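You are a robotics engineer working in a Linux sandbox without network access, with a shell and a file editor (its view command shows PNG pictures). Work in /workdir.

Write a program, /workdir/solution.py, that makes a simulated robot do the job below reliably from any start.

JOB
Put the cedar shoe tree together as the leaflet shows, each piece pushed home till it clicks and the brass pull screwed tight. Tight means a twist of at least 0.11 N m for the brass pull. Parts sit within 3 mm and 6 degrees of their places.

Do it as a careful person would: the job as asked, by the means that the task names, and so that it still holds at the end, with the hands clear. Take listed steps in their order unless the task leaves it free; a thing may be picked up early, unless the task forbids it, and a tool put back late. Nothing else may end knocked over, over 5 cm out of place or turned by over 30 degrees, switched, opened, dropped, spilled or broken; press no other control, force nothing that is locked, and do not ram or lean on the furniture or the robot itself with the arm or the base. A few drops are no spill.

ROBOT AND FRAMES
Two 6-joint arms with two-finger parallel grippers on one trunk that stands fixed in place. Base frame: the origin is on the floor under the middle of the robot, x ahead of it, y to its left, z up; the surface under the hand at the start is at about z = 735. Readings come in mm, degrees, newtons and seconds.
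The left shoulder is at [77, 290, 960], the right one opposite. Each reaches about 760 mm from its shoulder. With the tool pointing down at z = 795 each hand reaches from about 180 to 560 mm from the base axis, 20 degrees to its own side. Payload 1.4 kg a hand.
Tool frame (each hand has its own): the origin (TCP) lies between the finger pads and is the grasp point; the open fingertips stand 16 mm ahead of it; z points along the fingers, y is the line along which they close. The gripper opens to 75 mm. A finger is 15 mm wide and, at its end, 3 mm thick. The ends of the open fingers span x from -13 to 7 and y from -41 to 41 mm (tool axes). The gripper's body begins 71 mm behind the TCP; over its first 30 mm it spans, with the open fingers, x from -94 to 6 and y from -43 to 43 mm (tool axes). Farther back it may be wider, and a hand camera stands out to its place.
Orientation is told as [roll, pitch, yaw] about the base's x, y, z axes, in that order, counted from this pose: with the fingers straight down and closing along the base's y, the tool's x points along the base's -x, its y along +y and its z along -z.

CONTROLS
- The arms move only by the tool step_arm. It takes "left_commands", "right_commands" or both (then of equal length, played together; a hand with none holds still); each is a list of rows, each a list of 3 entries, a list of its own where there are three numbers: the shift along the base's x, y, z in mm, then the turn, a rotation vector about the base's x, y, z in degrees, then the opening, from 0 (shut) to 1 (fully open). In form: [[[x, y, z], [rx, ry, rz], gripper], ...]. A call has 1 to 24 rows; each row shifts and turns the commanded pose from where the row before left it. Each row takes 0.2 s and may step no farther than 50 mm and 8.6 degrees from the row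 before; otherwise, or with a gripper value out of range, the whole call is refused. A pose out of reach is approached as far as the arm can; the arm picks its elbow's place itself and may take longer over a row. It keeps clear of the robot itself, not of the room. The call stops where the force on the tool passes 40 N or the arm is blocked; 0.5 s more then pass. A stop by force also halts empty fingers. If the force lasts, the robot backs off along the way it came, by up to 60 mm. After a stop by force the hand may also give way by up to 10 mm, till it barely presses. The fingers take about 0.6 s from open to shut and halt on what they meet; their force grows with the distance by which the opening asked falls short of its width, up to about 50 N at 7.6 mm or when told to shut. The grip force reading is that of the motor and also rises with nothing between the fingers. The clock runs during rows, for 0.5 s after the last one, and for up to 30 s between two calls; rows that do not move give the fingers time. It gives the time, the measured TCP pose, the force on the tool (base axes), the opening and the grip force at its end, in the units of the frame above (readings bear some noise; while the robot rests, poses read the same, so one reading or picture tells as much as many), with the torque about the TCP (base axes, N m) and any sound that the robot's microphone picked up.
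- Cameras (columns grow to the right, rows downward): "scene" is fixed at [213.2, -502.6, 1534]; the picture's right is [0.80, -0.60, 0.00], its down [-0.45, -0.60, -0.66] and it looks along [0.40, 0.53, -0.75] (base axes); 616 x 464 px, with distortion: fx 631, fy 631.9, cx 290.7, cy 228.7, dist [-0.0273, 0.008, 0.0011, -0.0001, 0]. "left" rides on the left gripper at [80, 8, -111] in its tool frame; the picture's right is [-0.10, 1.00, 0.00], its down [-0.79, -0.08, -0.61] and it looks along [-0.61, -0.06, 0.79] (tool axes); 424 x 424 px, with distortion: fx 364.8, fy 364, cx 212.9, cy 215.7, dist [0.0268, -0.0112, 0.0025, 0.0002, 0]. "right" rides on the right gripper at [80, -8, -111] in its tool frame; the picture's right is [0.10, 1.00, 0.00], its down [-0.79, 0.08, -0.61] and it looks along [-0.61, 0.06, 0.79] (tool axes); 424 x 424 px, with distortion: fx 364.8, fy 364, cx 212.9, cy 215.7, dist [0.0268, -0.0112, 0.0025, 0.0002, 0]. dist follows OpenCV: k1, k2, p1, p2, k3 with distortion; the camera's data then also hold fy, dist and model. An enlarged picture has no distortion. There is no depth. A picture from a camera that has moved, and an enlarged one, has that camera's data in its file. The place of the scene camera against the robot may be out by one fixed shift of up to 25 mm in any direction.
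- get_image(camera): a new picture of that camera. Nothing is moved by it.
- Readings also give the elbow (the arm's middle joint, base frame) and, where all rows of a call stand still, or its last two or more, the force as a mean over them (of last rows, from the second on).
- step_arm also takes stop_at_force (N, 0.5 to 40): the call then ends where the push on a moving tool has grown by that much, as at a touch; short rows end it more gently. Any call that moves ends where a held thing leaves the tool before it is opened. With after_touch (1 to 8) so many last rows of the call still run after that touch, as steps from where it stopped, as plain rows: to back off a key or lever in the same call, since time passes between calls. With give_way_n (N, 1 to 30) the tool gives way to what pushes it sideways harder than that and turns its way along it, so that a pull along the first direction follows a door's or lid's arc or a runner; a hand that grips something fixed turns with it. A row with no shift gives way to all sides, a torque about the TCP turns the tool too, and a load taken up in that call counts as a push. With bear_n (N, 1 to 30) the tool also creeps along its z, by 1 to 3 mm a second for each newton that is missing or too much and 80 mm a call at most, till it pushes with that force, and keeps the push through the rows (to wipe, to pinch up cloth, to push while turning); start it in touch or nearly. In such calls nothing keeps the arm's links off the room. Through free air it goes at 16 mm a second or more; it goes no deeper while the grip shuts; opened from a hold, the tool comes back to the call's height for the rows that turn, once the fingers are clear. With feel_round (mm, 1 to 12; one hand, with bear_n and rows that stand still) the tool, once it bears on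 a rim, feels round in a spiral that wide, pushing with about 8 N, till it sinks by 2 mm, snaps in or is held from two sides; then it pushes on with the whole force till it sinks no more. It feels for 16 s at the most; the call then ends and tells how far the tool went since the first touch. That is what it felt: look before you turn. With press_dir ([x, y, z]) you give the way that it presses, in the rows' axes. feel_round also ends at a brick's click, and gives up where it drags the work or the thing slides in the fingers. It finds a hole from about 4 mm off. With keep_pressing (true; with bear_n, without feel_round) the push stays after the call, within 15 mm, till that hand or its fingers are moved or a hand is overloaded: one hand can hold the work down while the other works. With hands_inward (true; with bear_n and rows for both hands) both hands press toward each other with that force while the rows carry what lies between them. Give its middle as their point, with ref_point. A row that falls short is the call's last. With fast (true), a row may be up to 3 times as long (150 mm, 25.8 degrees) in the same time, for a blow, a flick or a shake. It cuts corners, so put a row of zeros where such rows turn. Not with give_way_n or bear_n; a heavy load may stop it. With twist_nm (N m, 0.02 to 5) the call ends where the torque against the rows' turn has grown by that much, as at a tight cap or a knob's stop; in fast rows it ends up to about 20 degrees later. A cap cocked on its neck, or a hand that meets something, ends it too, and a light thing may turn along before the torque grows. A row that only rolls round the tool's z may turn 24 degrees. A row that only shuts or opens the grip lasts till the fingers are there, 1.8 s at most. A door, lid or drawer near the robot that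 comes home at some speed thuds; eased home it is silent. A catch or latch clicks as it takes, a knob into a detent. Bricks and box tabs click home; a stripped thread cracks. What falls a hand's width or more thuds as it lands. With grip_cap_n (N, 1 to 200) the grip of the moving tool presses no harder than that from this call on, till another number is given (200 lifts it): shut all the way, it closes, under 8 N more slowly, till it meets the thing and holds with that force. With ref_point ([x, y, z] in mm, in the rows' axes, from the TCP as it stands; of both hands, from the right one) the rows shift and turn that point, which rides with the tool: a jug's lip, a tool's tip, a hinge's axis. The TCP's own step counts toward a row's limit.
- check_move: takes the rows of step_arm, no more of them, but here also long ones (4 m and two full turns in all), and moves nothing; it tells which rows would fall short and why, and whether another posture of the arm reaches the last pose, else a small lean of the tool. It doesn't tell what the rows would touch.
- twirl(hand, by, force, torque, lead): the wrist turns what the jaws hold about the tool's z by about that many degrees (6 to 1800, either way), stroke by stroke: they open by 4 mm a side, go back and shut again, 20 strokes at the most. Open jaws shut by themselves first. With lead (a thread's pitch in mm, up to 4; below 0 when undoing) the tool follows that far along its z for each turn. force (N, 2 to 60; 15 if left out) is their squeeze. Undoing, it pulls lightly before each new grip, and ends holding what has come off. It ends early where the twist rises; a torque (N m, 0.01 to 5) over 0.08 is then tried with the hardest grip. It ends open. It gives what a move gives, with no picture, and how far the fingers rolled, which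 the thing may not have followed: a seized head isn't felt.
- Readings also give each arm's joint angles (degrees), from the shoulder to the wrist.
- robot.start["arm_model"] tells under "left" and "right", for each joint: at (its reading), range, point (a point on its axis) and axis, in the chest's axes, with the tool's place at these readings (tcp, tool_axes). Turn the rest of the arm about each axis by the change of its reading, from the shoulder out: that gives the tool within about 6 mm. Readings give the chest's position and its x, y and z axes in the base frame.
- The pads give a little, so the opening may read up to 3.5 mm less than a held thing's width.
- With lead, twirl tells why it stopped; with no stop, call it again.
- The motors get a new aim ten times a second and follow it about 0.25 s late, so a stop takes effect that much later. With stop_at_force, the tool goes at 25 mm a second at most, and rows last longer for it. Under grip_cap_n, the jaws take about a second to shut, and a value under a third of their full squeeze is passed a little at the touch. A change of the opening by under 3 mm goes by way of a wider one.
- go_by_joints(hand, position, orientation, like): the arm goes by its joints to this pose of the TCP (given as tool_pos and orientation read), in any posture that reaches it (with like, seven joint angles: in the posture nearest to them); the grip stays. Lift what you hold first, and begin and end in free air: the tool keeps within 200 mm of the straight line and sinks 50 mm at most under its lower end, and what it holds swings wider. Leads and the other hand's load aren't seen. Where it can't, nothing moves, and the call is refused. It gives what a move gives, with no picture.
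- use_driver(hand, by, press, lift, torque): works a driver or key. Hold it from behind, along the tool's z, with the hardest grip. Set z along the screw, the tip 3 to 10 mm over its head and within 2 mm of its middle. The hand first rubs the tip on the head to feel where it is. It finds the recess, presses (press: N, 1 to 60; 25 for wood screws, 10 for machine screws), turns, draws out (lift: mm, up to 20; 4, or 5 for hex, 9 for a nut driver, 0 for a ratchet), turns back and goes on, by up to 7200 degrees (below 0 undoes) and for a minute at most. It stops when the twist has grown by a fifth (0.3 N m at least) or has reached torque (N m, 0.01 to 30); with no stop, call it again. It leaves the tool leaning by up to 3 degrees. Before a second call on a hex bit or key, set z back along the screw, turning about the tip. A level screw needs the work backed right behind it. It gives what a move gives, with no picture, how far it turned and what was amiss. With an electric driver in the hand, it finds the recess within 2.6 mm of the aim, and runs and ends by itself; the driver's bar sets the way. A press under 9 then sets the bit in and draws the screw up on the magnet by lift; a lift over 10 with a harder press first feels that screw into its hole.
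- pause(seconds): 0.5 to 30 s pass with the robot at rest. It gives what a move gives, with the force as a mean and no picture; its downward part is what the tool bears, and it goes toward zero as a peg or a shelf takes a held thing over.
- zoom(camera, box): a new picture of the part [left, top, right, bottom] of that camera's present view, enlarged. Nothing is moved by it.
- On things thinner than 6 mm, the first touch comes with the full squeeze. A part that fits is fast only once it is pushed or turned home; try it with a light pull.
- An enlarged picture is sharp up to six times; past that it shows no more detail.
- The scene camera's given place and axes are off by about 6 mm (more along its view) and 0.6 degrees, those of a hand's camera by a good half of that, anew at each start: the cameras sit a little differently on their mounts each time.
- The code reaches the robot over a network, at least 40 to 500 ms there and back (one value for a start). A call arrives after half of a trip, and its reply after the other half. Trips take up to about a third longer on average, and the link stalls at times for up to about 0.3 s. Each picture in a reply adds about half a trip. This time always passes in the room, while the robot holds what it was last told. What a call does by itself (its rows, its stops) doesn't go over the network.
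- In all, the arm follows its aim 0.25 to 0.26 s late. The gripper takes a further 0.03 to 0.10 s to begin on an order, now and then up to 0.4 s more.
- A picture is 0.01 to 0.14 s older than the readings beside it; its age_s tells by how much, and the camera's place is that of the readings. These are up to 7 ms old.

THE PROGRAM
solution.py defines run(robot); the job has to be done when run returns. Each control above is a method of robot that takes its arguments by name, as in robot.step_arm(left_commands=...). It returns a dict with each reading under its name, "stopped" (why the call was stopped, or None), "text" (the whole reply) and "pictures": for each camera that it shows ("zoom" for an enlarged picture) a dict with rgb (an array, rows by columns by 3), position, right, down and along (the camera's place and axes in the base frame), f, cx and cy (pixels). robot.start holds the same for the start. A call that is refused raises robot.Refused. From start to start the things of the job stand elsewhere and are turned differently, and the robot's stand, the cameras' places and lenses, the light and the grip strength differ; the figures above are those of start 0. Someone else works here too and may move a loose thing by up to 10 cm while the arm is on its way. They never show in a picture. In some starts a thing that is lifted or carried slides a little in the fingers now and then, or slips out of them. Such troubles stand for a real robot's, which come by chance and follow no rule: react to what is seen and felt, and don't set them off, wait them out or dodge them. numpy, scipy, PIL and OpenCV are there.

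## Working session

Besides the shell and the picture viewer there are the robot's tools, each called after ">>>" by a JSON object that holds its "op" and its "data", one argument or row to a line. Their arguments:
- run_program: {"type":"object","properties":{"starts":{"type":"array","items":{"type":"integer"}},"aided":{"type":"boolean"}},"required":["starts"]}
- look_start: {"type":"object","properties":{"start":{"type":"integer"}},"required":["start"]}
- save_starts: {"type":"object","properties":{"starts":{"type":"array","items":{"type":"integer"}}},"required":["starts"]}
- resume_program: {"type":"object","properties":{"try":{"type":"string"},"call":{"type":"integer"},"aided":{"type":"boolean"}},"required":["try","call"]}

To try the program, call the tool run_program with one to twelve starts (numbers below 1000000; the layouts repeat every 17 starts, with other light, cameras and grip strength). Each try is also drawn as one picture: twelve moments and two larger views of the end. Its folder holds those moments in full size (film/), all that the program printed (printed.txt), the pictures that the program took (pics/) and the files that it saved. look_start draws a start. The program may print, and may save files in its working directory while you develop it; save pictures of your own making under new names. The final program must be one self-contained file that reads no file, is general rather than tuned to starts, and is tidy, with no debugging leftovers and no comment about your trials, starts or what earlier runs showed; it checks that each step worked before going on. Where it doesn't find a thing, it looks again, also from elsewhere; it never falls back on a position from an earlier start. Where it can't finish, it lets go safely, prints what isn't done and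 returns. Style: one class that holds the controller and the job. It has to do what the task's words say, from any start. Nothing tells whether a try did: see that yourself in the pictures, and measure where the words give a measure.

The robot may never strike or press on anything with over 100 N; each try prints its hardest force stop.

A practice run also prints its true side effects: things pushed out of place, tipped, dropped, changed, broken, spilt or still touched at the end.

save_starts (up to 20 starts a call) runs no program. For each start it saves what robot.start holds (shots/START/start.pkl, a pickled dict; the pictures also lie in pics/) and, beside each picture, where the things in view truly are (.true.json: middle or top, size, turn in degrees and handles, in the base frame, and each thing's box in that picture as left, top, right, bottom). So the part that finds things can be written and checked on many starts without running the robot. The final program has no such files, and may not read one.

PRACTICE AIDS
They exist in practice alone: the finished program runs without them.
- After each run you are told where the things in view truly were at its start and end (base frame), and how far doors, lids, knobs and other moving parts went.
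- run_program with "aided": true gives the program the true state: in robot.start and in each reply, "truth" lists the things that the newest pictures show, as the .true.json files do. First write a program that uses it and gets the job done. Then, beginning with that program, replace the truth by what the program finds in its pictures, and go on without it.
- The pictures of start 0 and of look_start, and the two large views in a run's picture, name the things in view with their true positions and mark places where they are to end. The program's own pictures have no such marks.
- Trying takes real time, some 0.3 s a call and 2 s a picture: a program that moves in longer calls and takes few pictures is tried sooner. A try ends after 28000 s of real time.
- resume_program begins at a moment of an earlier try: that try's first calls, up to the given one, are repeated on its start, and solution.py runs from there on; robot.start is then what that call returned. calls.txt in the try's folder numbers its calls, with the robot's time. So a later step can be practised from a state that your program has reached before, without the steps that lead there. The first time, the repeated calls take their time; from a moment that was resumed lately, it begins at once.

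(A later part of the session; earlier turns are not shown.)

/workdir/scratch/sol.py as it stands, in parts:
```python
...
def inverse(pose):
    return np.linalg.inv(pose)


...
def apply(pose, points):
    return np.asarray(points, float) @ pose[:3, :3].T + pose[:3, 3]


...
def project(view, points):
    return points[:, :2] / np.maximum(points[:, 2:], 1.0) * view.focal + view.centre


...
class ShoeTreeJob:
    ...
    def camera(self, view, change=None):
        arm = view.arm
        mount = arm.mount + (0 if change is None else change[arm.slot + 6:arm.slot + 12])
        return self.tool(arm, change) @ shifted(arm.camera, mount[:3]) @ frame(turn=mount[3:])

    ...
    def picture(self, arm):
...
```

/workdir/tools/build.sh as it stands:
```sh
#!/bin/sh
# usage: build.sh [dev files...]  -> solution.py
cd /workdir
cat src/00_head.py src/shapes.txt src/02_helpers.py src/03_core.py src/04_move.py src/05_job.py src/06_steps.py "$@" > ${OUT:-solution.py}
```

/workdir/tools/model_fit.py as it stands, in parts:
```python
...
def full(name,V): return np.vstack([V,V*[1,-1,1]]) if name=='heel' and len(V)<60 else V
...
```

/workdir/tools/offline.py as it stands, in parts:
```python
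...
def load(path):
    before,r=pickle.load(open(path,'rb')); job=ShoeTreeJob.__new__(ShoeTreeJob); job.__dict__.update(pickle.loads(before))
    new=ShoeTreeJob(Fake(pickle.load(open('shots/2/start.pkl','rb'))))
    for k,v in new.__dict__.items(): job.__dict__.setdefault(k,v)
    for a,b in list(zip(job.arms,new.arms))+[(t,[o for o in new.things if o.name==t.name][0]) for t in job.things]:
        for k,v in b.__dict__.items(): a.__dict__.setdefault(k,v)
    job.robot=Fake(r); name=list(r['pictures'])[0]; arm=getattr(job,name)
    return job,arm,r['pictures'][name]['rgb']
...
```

View /workdir/scratch/a.png

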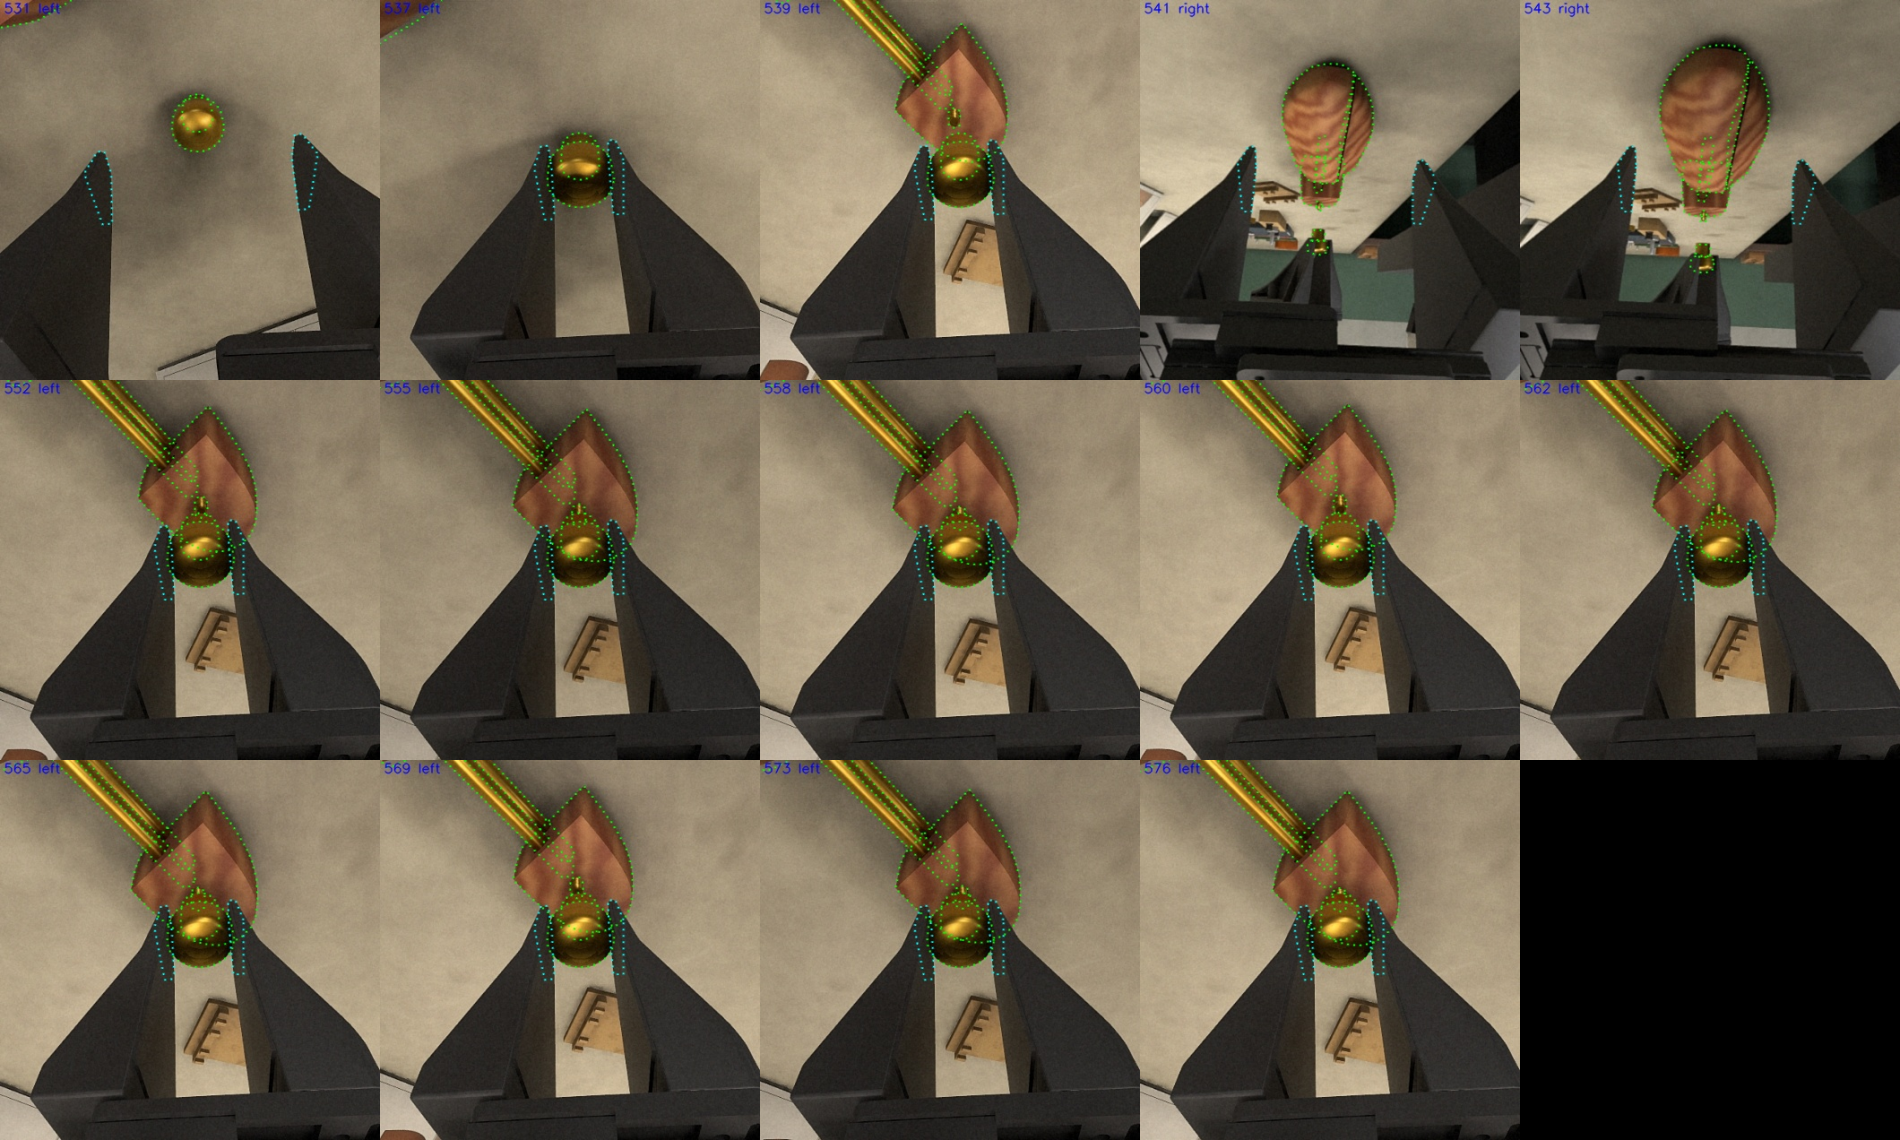

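```bash
cd /workdir; for d in runs/025_start*; do echo $d $(grep -h "fingers:" $d/printed.txt | sed -E 's/ +/ /g; s/track//; s/fingers: //; s/shown=[0-9.]* //' | cut -c1-90); done; python3 - <<'E'
import sys; sys.path.insert(0,'tools')
from offline import *
import glob
for d in sorted(glob.glob('runs/025*')):
    n,j=pickle.load(open(d+'/cp_end.pkl','rb')) if False else (0,None)
    f=sorted(glob.glob(d+'/v*.pkl'))[-1]; j=pickle.loads(pickle.load(open(f,'rb'))[0])
    print(d,[ (a.mount,a.offsets) for a in j['arms']])
E
```

```text
runs/025_start0 [3] right True q=[0.92] n=109 [-0.9 2.3 0.8 -0.2 0. 0.1] [5] left True q=[0.91] n=107 [ 2.7 2.3 0.5 -0.1 0.1 0.1]
runs/025_start1 [3] right True q=[0.81, 0.81] n=113 [ 1.9 -0.9 -5.5 -0. 0. 0. ] [5] left True q=[0.87] n=108 [ 1. -1.1 -1.1 0. 0. 0. ]
runs/025_start10 [3] right True q=[0.79, 0.79] n=111 [ 0.6 3.1 2.3 -0.1 0. 0. ] [5] left True q=[0.83, 0.83] n=111 [ 0.7 -0.5 -4.7 -0. 0. 0.1]
runs/025_start11 [3] right True q=[0.82, 0.82] n=111 [ 0.1 0.5 0.1 0.2 -0. -0.2] [5] left True q=[0.88] n=110 [ 3.3 -4.2 -4.3 0.2 0. -0.1]
runs/025_start12 [3] right True q=[0.69, 0.69] n=129 [-0.2 -1.3 -0.2 -0. -0. 0.1] [5] left True q=[0.83, 0.83] n=108 [ 4. -0.8 0.2 0. 0. 0. ]
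runs/025_start3 [3] right True q=[0.78, 0.78] n=114 [-1.7 2.7 3.1 0.2 0.1 -0.2] [5] left True q=[0.82, 0.82] n=110 [ 12.1 5.3 -13.6 -0.1 0.1 -0.1]
runs/025_start4 [2] right True q=[0.94] n=109 [-4. -0.4 2.1 0.1 -0. -0. ] [4] left True q=[0.79, 0.79] n=111 [ 0.5 -0.3 -5.9 0.1 -0.1 -0.1]
runs/025_start5 [3] right True q=[0.94] n=108 [-1.9 1.9 4.5 0. 0. -0.1] [5] left True q=[0.78, 0.78] n=109 [-7.5 -1.6 7.1 0.1 -0.1 0. ]
runs/025_start6 [2] right True q=[0.83, 0.83] n=112 [-1.7 -3. -2.8 0. -0. 0.1] [4] left True q=[0.83, 0.83] n=110 [ 0.1 -0.4 -3.1 0.2 -0. -0.2]
runs/025_start7 [3] right True q=[0.81, 0.81] n=111 [ 2.3 -2. -7.3 0. 0. 0. ] [5] left True q=[0.92] n=111 [ 1.3 -0.2 -5. 0.1 0. -0. ]
runs/025_start8 [3] right True q=[0.88] n=112 [ 2.7 -2. -4.8 -0.1 -0. 0.2] [5] left True q=[0.83, 0.83] n=111 [ 3.3 -1. -6.9 0.2 0.1 -0.1]
runs/025_start9 [3] right True q=[0.83, 0.83] n=111 [-1. -2.6 -0.7 0.1 -0. 0.1] [5] left True q=[0.88] n=110 [-3.7 -1.1 1.4 0.1 0. -0. ]
runs/025_start0 [(array([-3. , -2.6, -0.6,  0.2,  0.1, -0.2]), array([ 0.8, -1.2,  1.6, -3.3,  0.9,  1.7])), (array([ 0.9, -1.1, -1.2,  0.1, -0.5, -0.4]), array([-1.7,  0.8, -1.3, -1.5, -4.3,  0.3]))]
runs/025_start1 [(array([-0.6,  1.2,  1.5, -0.2, -0. , -0.1]), array([-6. ,  3.1, -2.5,  4.9, -3.6,  0.2])), (array([-1.7,  0.8,  5. ,  0. ,  0. , -0.1]), array([ 0.8,  0.1, -0.6, -0.8,  0.6,  1.8]))]
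runs/025_start10 [(array([-0.5,  0.4,  5. , -0.1,  0.1, -0.1]), array([-1.5, -0.1,  1.1,  2. , -1.4,  2.6])), (array([-0.5, -3.7, -2.5, -0. ,  0.1, -0. ]), array([-0.6,  0.8, -0.5,  1.4, -0.9,  0.5]))]
runs/025_start11 [(array([-3.1,  3.6,  4.4, -0.1,  0.3,  0.3]), array([ 2.5, -0.1, -0.2, -3.6, -1.6,  3. ])), (array([-0.1, -0.9, -0. , -0.1,  0.1,  0.2]), array([-1. , -0.5, -0.2, -1.7,  0.7, -4.7]))]
runs/025_start12 [(array([-4.6,  1. ,  0. ,  0.3, -0.1, -0.1]), array([ 0.7,  1. , -0.5,  3.1,  0.5,  3.1])), (array([-0.5,  1.6, -0.5,  0.4, -0.1, -0.2]), array([ 1.2, -0.6,  0.4, -0.2,  0.9,  0.1]))]
runs/025_start3 [(array([-12. ,  -5.6,  13.2,   0. ,   0.1,   0.1]), array([ 0.9,  0.4, -0.1, -0.1,  2.7, -3.3])), (array([ 0.9, -2. , -3.3,  0.4, -0.2,  0.2]), array([ 0.7, -0.1, -0.1,  0.7, -0. , -0.9]))]
runs/025_start4 [(array([-1.7,  0.1,  5.6,  0.7,  0. ,  0.2]), array([ 0.8, -0.5,  1.2,  0.4, -0.2,  3.1])), (array([ 3.5,  0.2, -2.5,  0.3,  0.1,  0. ]), array([-1.3,  1.7, -1.7,  3.1, -2.1, -1.7]))]
runs/025_start5 [(array([ 7. ,  1.7, -7.5,  0.3, -0. , -0. ]), array([-0.9, -0.4, -0.8,  1.9,  0.7,  2.2])), (array([ 2.2, -2.3, -4.6, -0.1,  0.1,  0.1]), array([-0.4, -0.9, -0.1,  0.5, -1.2, -0.4]))]
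runs/025_start6 [(array([-0.2, -1. ,  2.1,  0.4,  0.5,  0.2]), array([-1.4, -0.3,  0.5,  1.4,  1.2, -2.5])), (array([1.6, 2.6, 2.2, 0.2, 0.1, 0. ]), array([ 0.5, -0.8,  0.5, -2.7, -1.5, -0.7]))]
runs/025_start7 [(array([-1.4,  0.2,  4.9,  0. , -0. ,  0.1]), array([ 1. , -1.9,  1.4,  0.6, -0. , -1.9])), (array([-2.2,  2.7,  7. ,  0. , -0.3,  0.2]), array([-1.4, -0.3,  0.2,  6.1, -0.6,  3.5]))]
runs/025_start8 [(array([-3.3,  0.7,  6.8, -0. ,  0.1,  0.2]), array([ 0. , -0.5, -0.9, -0.3,  0.6,  2.4])), (array([-3.1,  2.6,  4.1,  0.3, -0.2, -0.2]), array([-0.4, -1.6,  0.8, -1.2,  0.7,  0.4]))]
runs/025_start9 [(array([ 3.5,  1.1, -1.4,  0.1,  0. ,  0.2]), array([ 2.7, -0.8,  1.1, -2.2,  1.3, -2.6])), (array([ 0.2,  1.9,  0.4,  0.4,  0.2, -0.1]), array([ 0.6,  0.8, -0.2,  2.4,  4.5, -0.3]))]
```

```bash
cd /workdir; cat > scratch/t18.py <<'E'
__import__('sys').path.insert(0,'tools')
from offline import *
import glob
ims=[]
X,Y=np.meshgrid(np.arange(760,120,-2.),np.arange(450,-550,-2.),indexing='ij'); P=np.c_[X.ravel(),Y.ravel(),np.full(X.size,735.)]
for d in sorted(glob.glob('runs/025*')):
    stack=[]
    for f in sorted(glob.glob(d+'/v*.pkl'))[:45]:
        job,arm,rgb=load(f); view=job.picture(arm); C=apply(inverse(job.camera(view)),P); px=project(view,C)
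        ok=(C[:,2]>20)&(px>0).all(1)&(px[:,0]<423)&((px[:,1]<140)|((px[:,1]<330)&(arm.gap>70)&(abs(px[:,0]-212)<70)))
        im=np.full((len(P),3),np.nan,np.float32); im[ok]=rgb[px[ok,1].astype(int),px[ok,0].astype(int)]; stack.append(im)
    import warnings; warnings.simplefilter('ignore')
    m=np.nan_to_num(np.nanmedian(stack,0),nan=255).reshape(*X.shape,3)[...,::-1].astype(np.uint8).copy()
    for x in (200,250,300): cv2.line(m,(0,(760-x)//2),(499,(760-x)//2),(255,0,0),1)
    cv2.putText(m,d[-7:],(4,14),0,.5,(255,0,0),1); ims.append(m)
cv2.imwrite('scratch/a.png',np.vstack([np.hstack(ims[i:i+4]) for i in (0,4,8)]))
E
time python3 scratch/t18.py
```

```text
real	0m24.920s
user	0m37.578s
sys	0m2.959s
```

View /workdir/scratch/a.png

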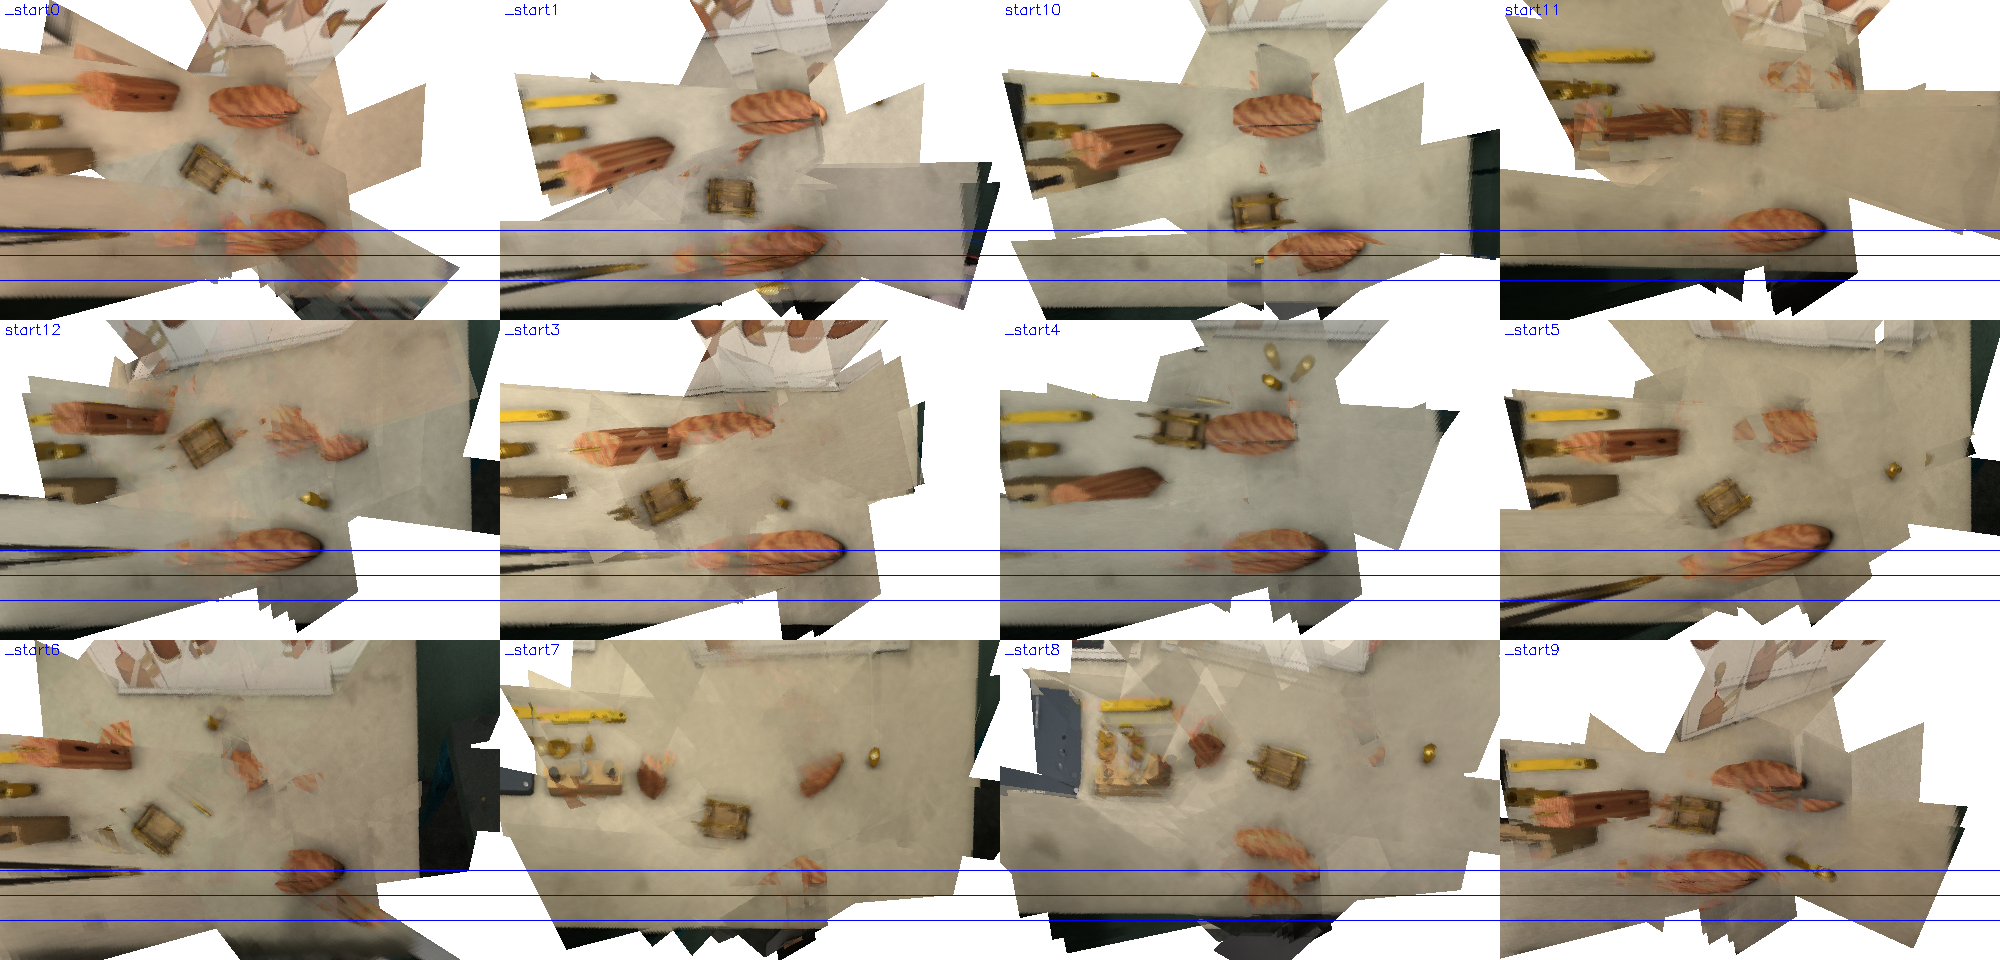

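```bash
cd /workdir; for s in 0 1 3 4 9 11 12; do f=runs/025_start$s/printed.txt; echo "== $s"; awk '/CHECKPOINT heel_block/{p=1} /CHECKPOINT brass_pull/{p=0} p' $f | grep -E "track left toe|thrust|snap" | sed -E 's/ +/ /g; s/vs truth.*//; s/ F \[.*//; s/track left toe block/toe/' | awk '/thrust/{n++; if(n>4) next} {print}' | cut -c1-90 | tr '\n' ';' | cut -c1-900; echo; done; cat scratch/t13.py
```

```text
== 0
[293] toe: True q=[0.74, 0.74] shown=0.15 n=63 [ 0.1 0.2 -0.1 -0. -0. 0.7] ;[298] thrust 4.0 0.0 -> [-21. 1.8 2.5 0.2 0.1 -0.1];[299] thrust 4.0 0.0 -> [-18.8 1.2 2.3 0.1 0.4 0.1];[300] thrust 4.0 0.0 -> [-15.5 1.4 2.6 0.2 0.3 -0.1];[301] thrust 4.0 0.0 -> [-12.2 1.1 2.5 0.2 0.1 -0.1]; [307] step_arm: heard: snap ;

== 1
[183] toe: True q=[0.9] shown=0.47 n=163 [-7.6 -4.9 -2.4 -0.4 0.3 -0.1] ;[185] toe: True q=[0.93] shown=0.33 n=125 [ 1.1 0.1 0.4 0.2 -0.2 -0.2] ;[203] toe: True q=[1.0] shown=0.11 n=44 [ 4.8 1. 2. 0.1 -0.4 1.3] ;[207] thrust 4.0 0.0 -> [-22.3 -0.2 0.5 -0. 0.1 -0. ];[208] thrust 4.0 0.0 -> [-18.6 0.4 1. -0. -0.1 -0.1];[209] thrust 4.0 0.0 -> [-17.1 0.5 0.4 -0.2 0.3 -0. ];[210] thrust 4.0 0.0 -> [-17.1 0.7 0.3 0.1 0.7 0.1]; [213] step_arm: heard: snap ;

== 3
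[469] toe: True q=[0.87] shown=0.19 n=58 [-6.7 -4.5 -5.2 -0.4 0.3 0.6] ;[471] toe: True q=[0.87] shown=0.15 n=50 [ 0.5 0.5 0.6 0.1 -0. -0. ] ;[479] toe: True q=[0.91] shown=0.13 n=51 [ 4.7 -0.8 3.7 0.4 -0.6 -0.4] ;[491] toe: True q=[0.87] shown=0.13 n=58 [ 0.1 -0.3 0.1 0. -0. 0.6] ;[495] toe: True q=[0.92] shown=0.12 n=56 [-0.6 -0.2 0.4 -0. -0. 0. ] ;[496] thrust 4.0 0.0 -> [-20.3 -0.2 0.3 -0.2 0.2 -0.2];[497] thrust 4.0 0.0 -> [-18.6 0. 0.5 -0. 0.4 0. ];[498] thrust 4.0 0.0 -> [-18.3 -0.1 0.5 -0.1 0.3 0.2];[499] thrust 4.0 1.5 -> [-9. 0.4 0.9 0.3 -0.9 -0.1]; [501] step_arm: heard: snap ;

== 4
[206] toe: True q=[0.91] shown=0.49 n=163 [-3.3 -6.5 -1.8 -0.7 0.2 0.2] ;[208] toe: True q=[0.93] shown=0.35 n=129 [ 1.2 0. 0.8 0.2 -0.1 -0.1] ;[216] toe: True q=[0.84] shown=0.17 n=72 [ 2.4 2.6 2.9 0.4 -0.4 0.3] ;[227] toe: True q=[0.88] shown=0.20 n=91 [ 0.1 0.7 0.6 0. -0.1 0.2] ;[229] toe: True q=[0.96] shown=0.09 n=43 [ 0.3 0.6 -0. 0. -0. 0.1] ;[230] thrust 4.0 0.0 -> [-21.2 -0.1 0.7 -0.2 0.1 0. ];[231] thrust 4.0 0.0 -> [-18.9 0.3 0.6 -0.2 0.2 -0. ];[232] thrust 4.0 0.0 -> [-15.3 0.4 0.7 -0.1 -0. -0.2];[233] thrust 4.0 0.0 -> [-13.3 0.2 0.8 -0.1 0.5 0.3]; [238] step_arm: heard: snap ;

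== 9
[202] toe: True q=[0.96] shown=0.34 n=132 [-0.1 1.1 -1.7 -0.1 0.2 -0.1] ;[204] toe: True q=[0.85] shown=0.30 n=142 [ 0.6 -0.1 1. 0. -0.2 -0.1] ;[223] toe: True q=[0.96] shown=0.09 n=37 [ 0.7 -1.5 -0. -0. -0. 0.4] ;[228] thrust 4.0 0.0 -> [-21.9 0. 1.3 0.2 -0. -0.2];[229] thrust 4.0 0.0 -> [-17.7 0.8 1.5 0.3 -0.1 -0.1];[230] thrust 4.0 0.0 -> [-12.7 0.3 1.8 0. 0.2 0.4];[231] thrust 4.0 0.0 -> [-6.9 0.5 1.4 -0.1 0.1 0.2]; [234] step_arm: heard: snap ;

== 11
[210] toe: True q=[0.85] shown=0.12 n=47 [ 2.9 -0.5 0.4 0.1 -0.1 0.5] ;[220] toe: True q=[0.98] shown=0.10 n=44 [ 1.1 0.8 -0.3 -0. 0. 0.9] ;[223] thrust 4.0 0.0 -> [-21.8 -1. 0.3 -0.2 0.3 0.2];[224] thrust 4.0 1.5 -> [-21. -1.8 0.7 -0.6 0.4 0.4];[225] thrust 4.0 3.0 -> [-20.4 -1.7 1. -0.4 0.8 0. ];[226] thrust 4.0 4.5 -> [-19.6 -1.9 0.6 -0.5 0.7 0.4];[230] toe: True q=[0.94] shown=0.11 n=46 [ 0.9 1.3 -0.2 0. 0. -0.1] ;[234] toe: True q=[0.85] shown=0.10 n=42 [ 0.8 -1.5 0. -0. 0. -0.2] ; [242] step_arm: heard: snap | stops so far: 1 ;

== 12
[199] toe: True q=[0.9] shown=0.13 n=50 [ 1.2 1.4 1.4 0.2 -0.2 0.3] ;[209] toe: True q=[0.96] shown=0.09 n=37 [-0.8 1.1 -0.7 -0.1 0.1 1.3] ;[213] thrust 4.0 0.0 -> [-19.6 0.1 1.4 0.2 -0.2 -0.1];[214] thrust 4.0 0.0 -> [-16. 0.7 0.6 0.2 0. -0.1];[215] thrust 4.0 0.0 -> [-11.1 0.2 0.7 0.2 0. -0.1];[216] thrust 4.0 0.0 -> [-7.4 0.9 1. -0.1 0.1 -0.1]; [220] step_arm: heard: snap ;

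__import__('sys').path.insert(0,'tools'); __import__('sys').path.insert(0,'scratch')
import io,contextlib
with contextlib.redirect_stdout(io.StringIO()): from t2 import *
for s in range(17):
    P=truth(s); j=ShoeTreeJob(Fake(pickle.load(open(f'shots/{s}/start.pkl','rb'))))
    j.toe.pose,j.wing.pose,j.heel.pose,j.pull.pose=P['toe'],P['wing'],P['heel'],on_table(*P['pull'][:2,3],0)
    for t,y in zip(j.tubes,(20,-20)):
        R=P['rest']; R=R if heading(R)<0 else R@frame(turn=(0,0,180)); t.pose=R@frame((0,y,18)); j.beds[t.name]=apply(t.pose,BED)
    t0=time.time(); f=lambda p:None if p is None else (int(p[0,3]),int(p[1,3]),round(heading(p)))
    g=lambda a,t,gr:(lambda G:None if G is None else np.round(twist(G.square,inverse(G.turn)@G.pose)[3:]).astype(int).tolist()+[round(heading(G.turn))])(j.plan_grasp(a,t,gr))
    print(s,'toe',g(j.right,j.toe,TOE_GRIP),'wing',g(j.right,j.wing,WING_GRIP),'tubes',[g(j.left,t,TUBE_GRIP) for t in j.tubes],'heel',g(j.left,j.heel,HEEL_GRIP),'pull',g(j.right,j.pull,FETCH_GRIP),g(j.left,j.pull,SCREW_GRIP))
    sw=(0,-8,8,-16,16); here=j.staged(j.wing,WING_WORK)
    a=j.find_site(j.toe,[WING_WORK,REAR_WORK],(304,-80,-90),sw); b=c=None
    if a is None: b=j.find_site(j.toe,[WING_WORK],(304,-80,-90),sw); j.wing.pose=None; c=j.find_site(j.toe,[REAR_WORK],(304,-80,-90),sw)
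    site=a if a is not None else c
    h=None
    if site is not None:
        j.toe.pose=site; j.attach(j.wing,WING_SEAT); j.attach(j.heel,HEEL_SEAT); [j.attach(t,q) for t,q in zip(j.tubes,TUBE_SEATS)]; h=j.find_site(j.pull,[HANDOVER],(400,0,0))
        yaws=[yaw for yaw in range(-120,51,10) if j.reachable(j.left,j.over_stud(9,yaw)@hand_pose((0,0,0),0))]
    print('     in place',here,'both',f(a),'wing',f(b),'rear',f(c),'handover',f(h),(min(yaws),max(yaws),len(yaws)),round(time.time()-t0,1))
```

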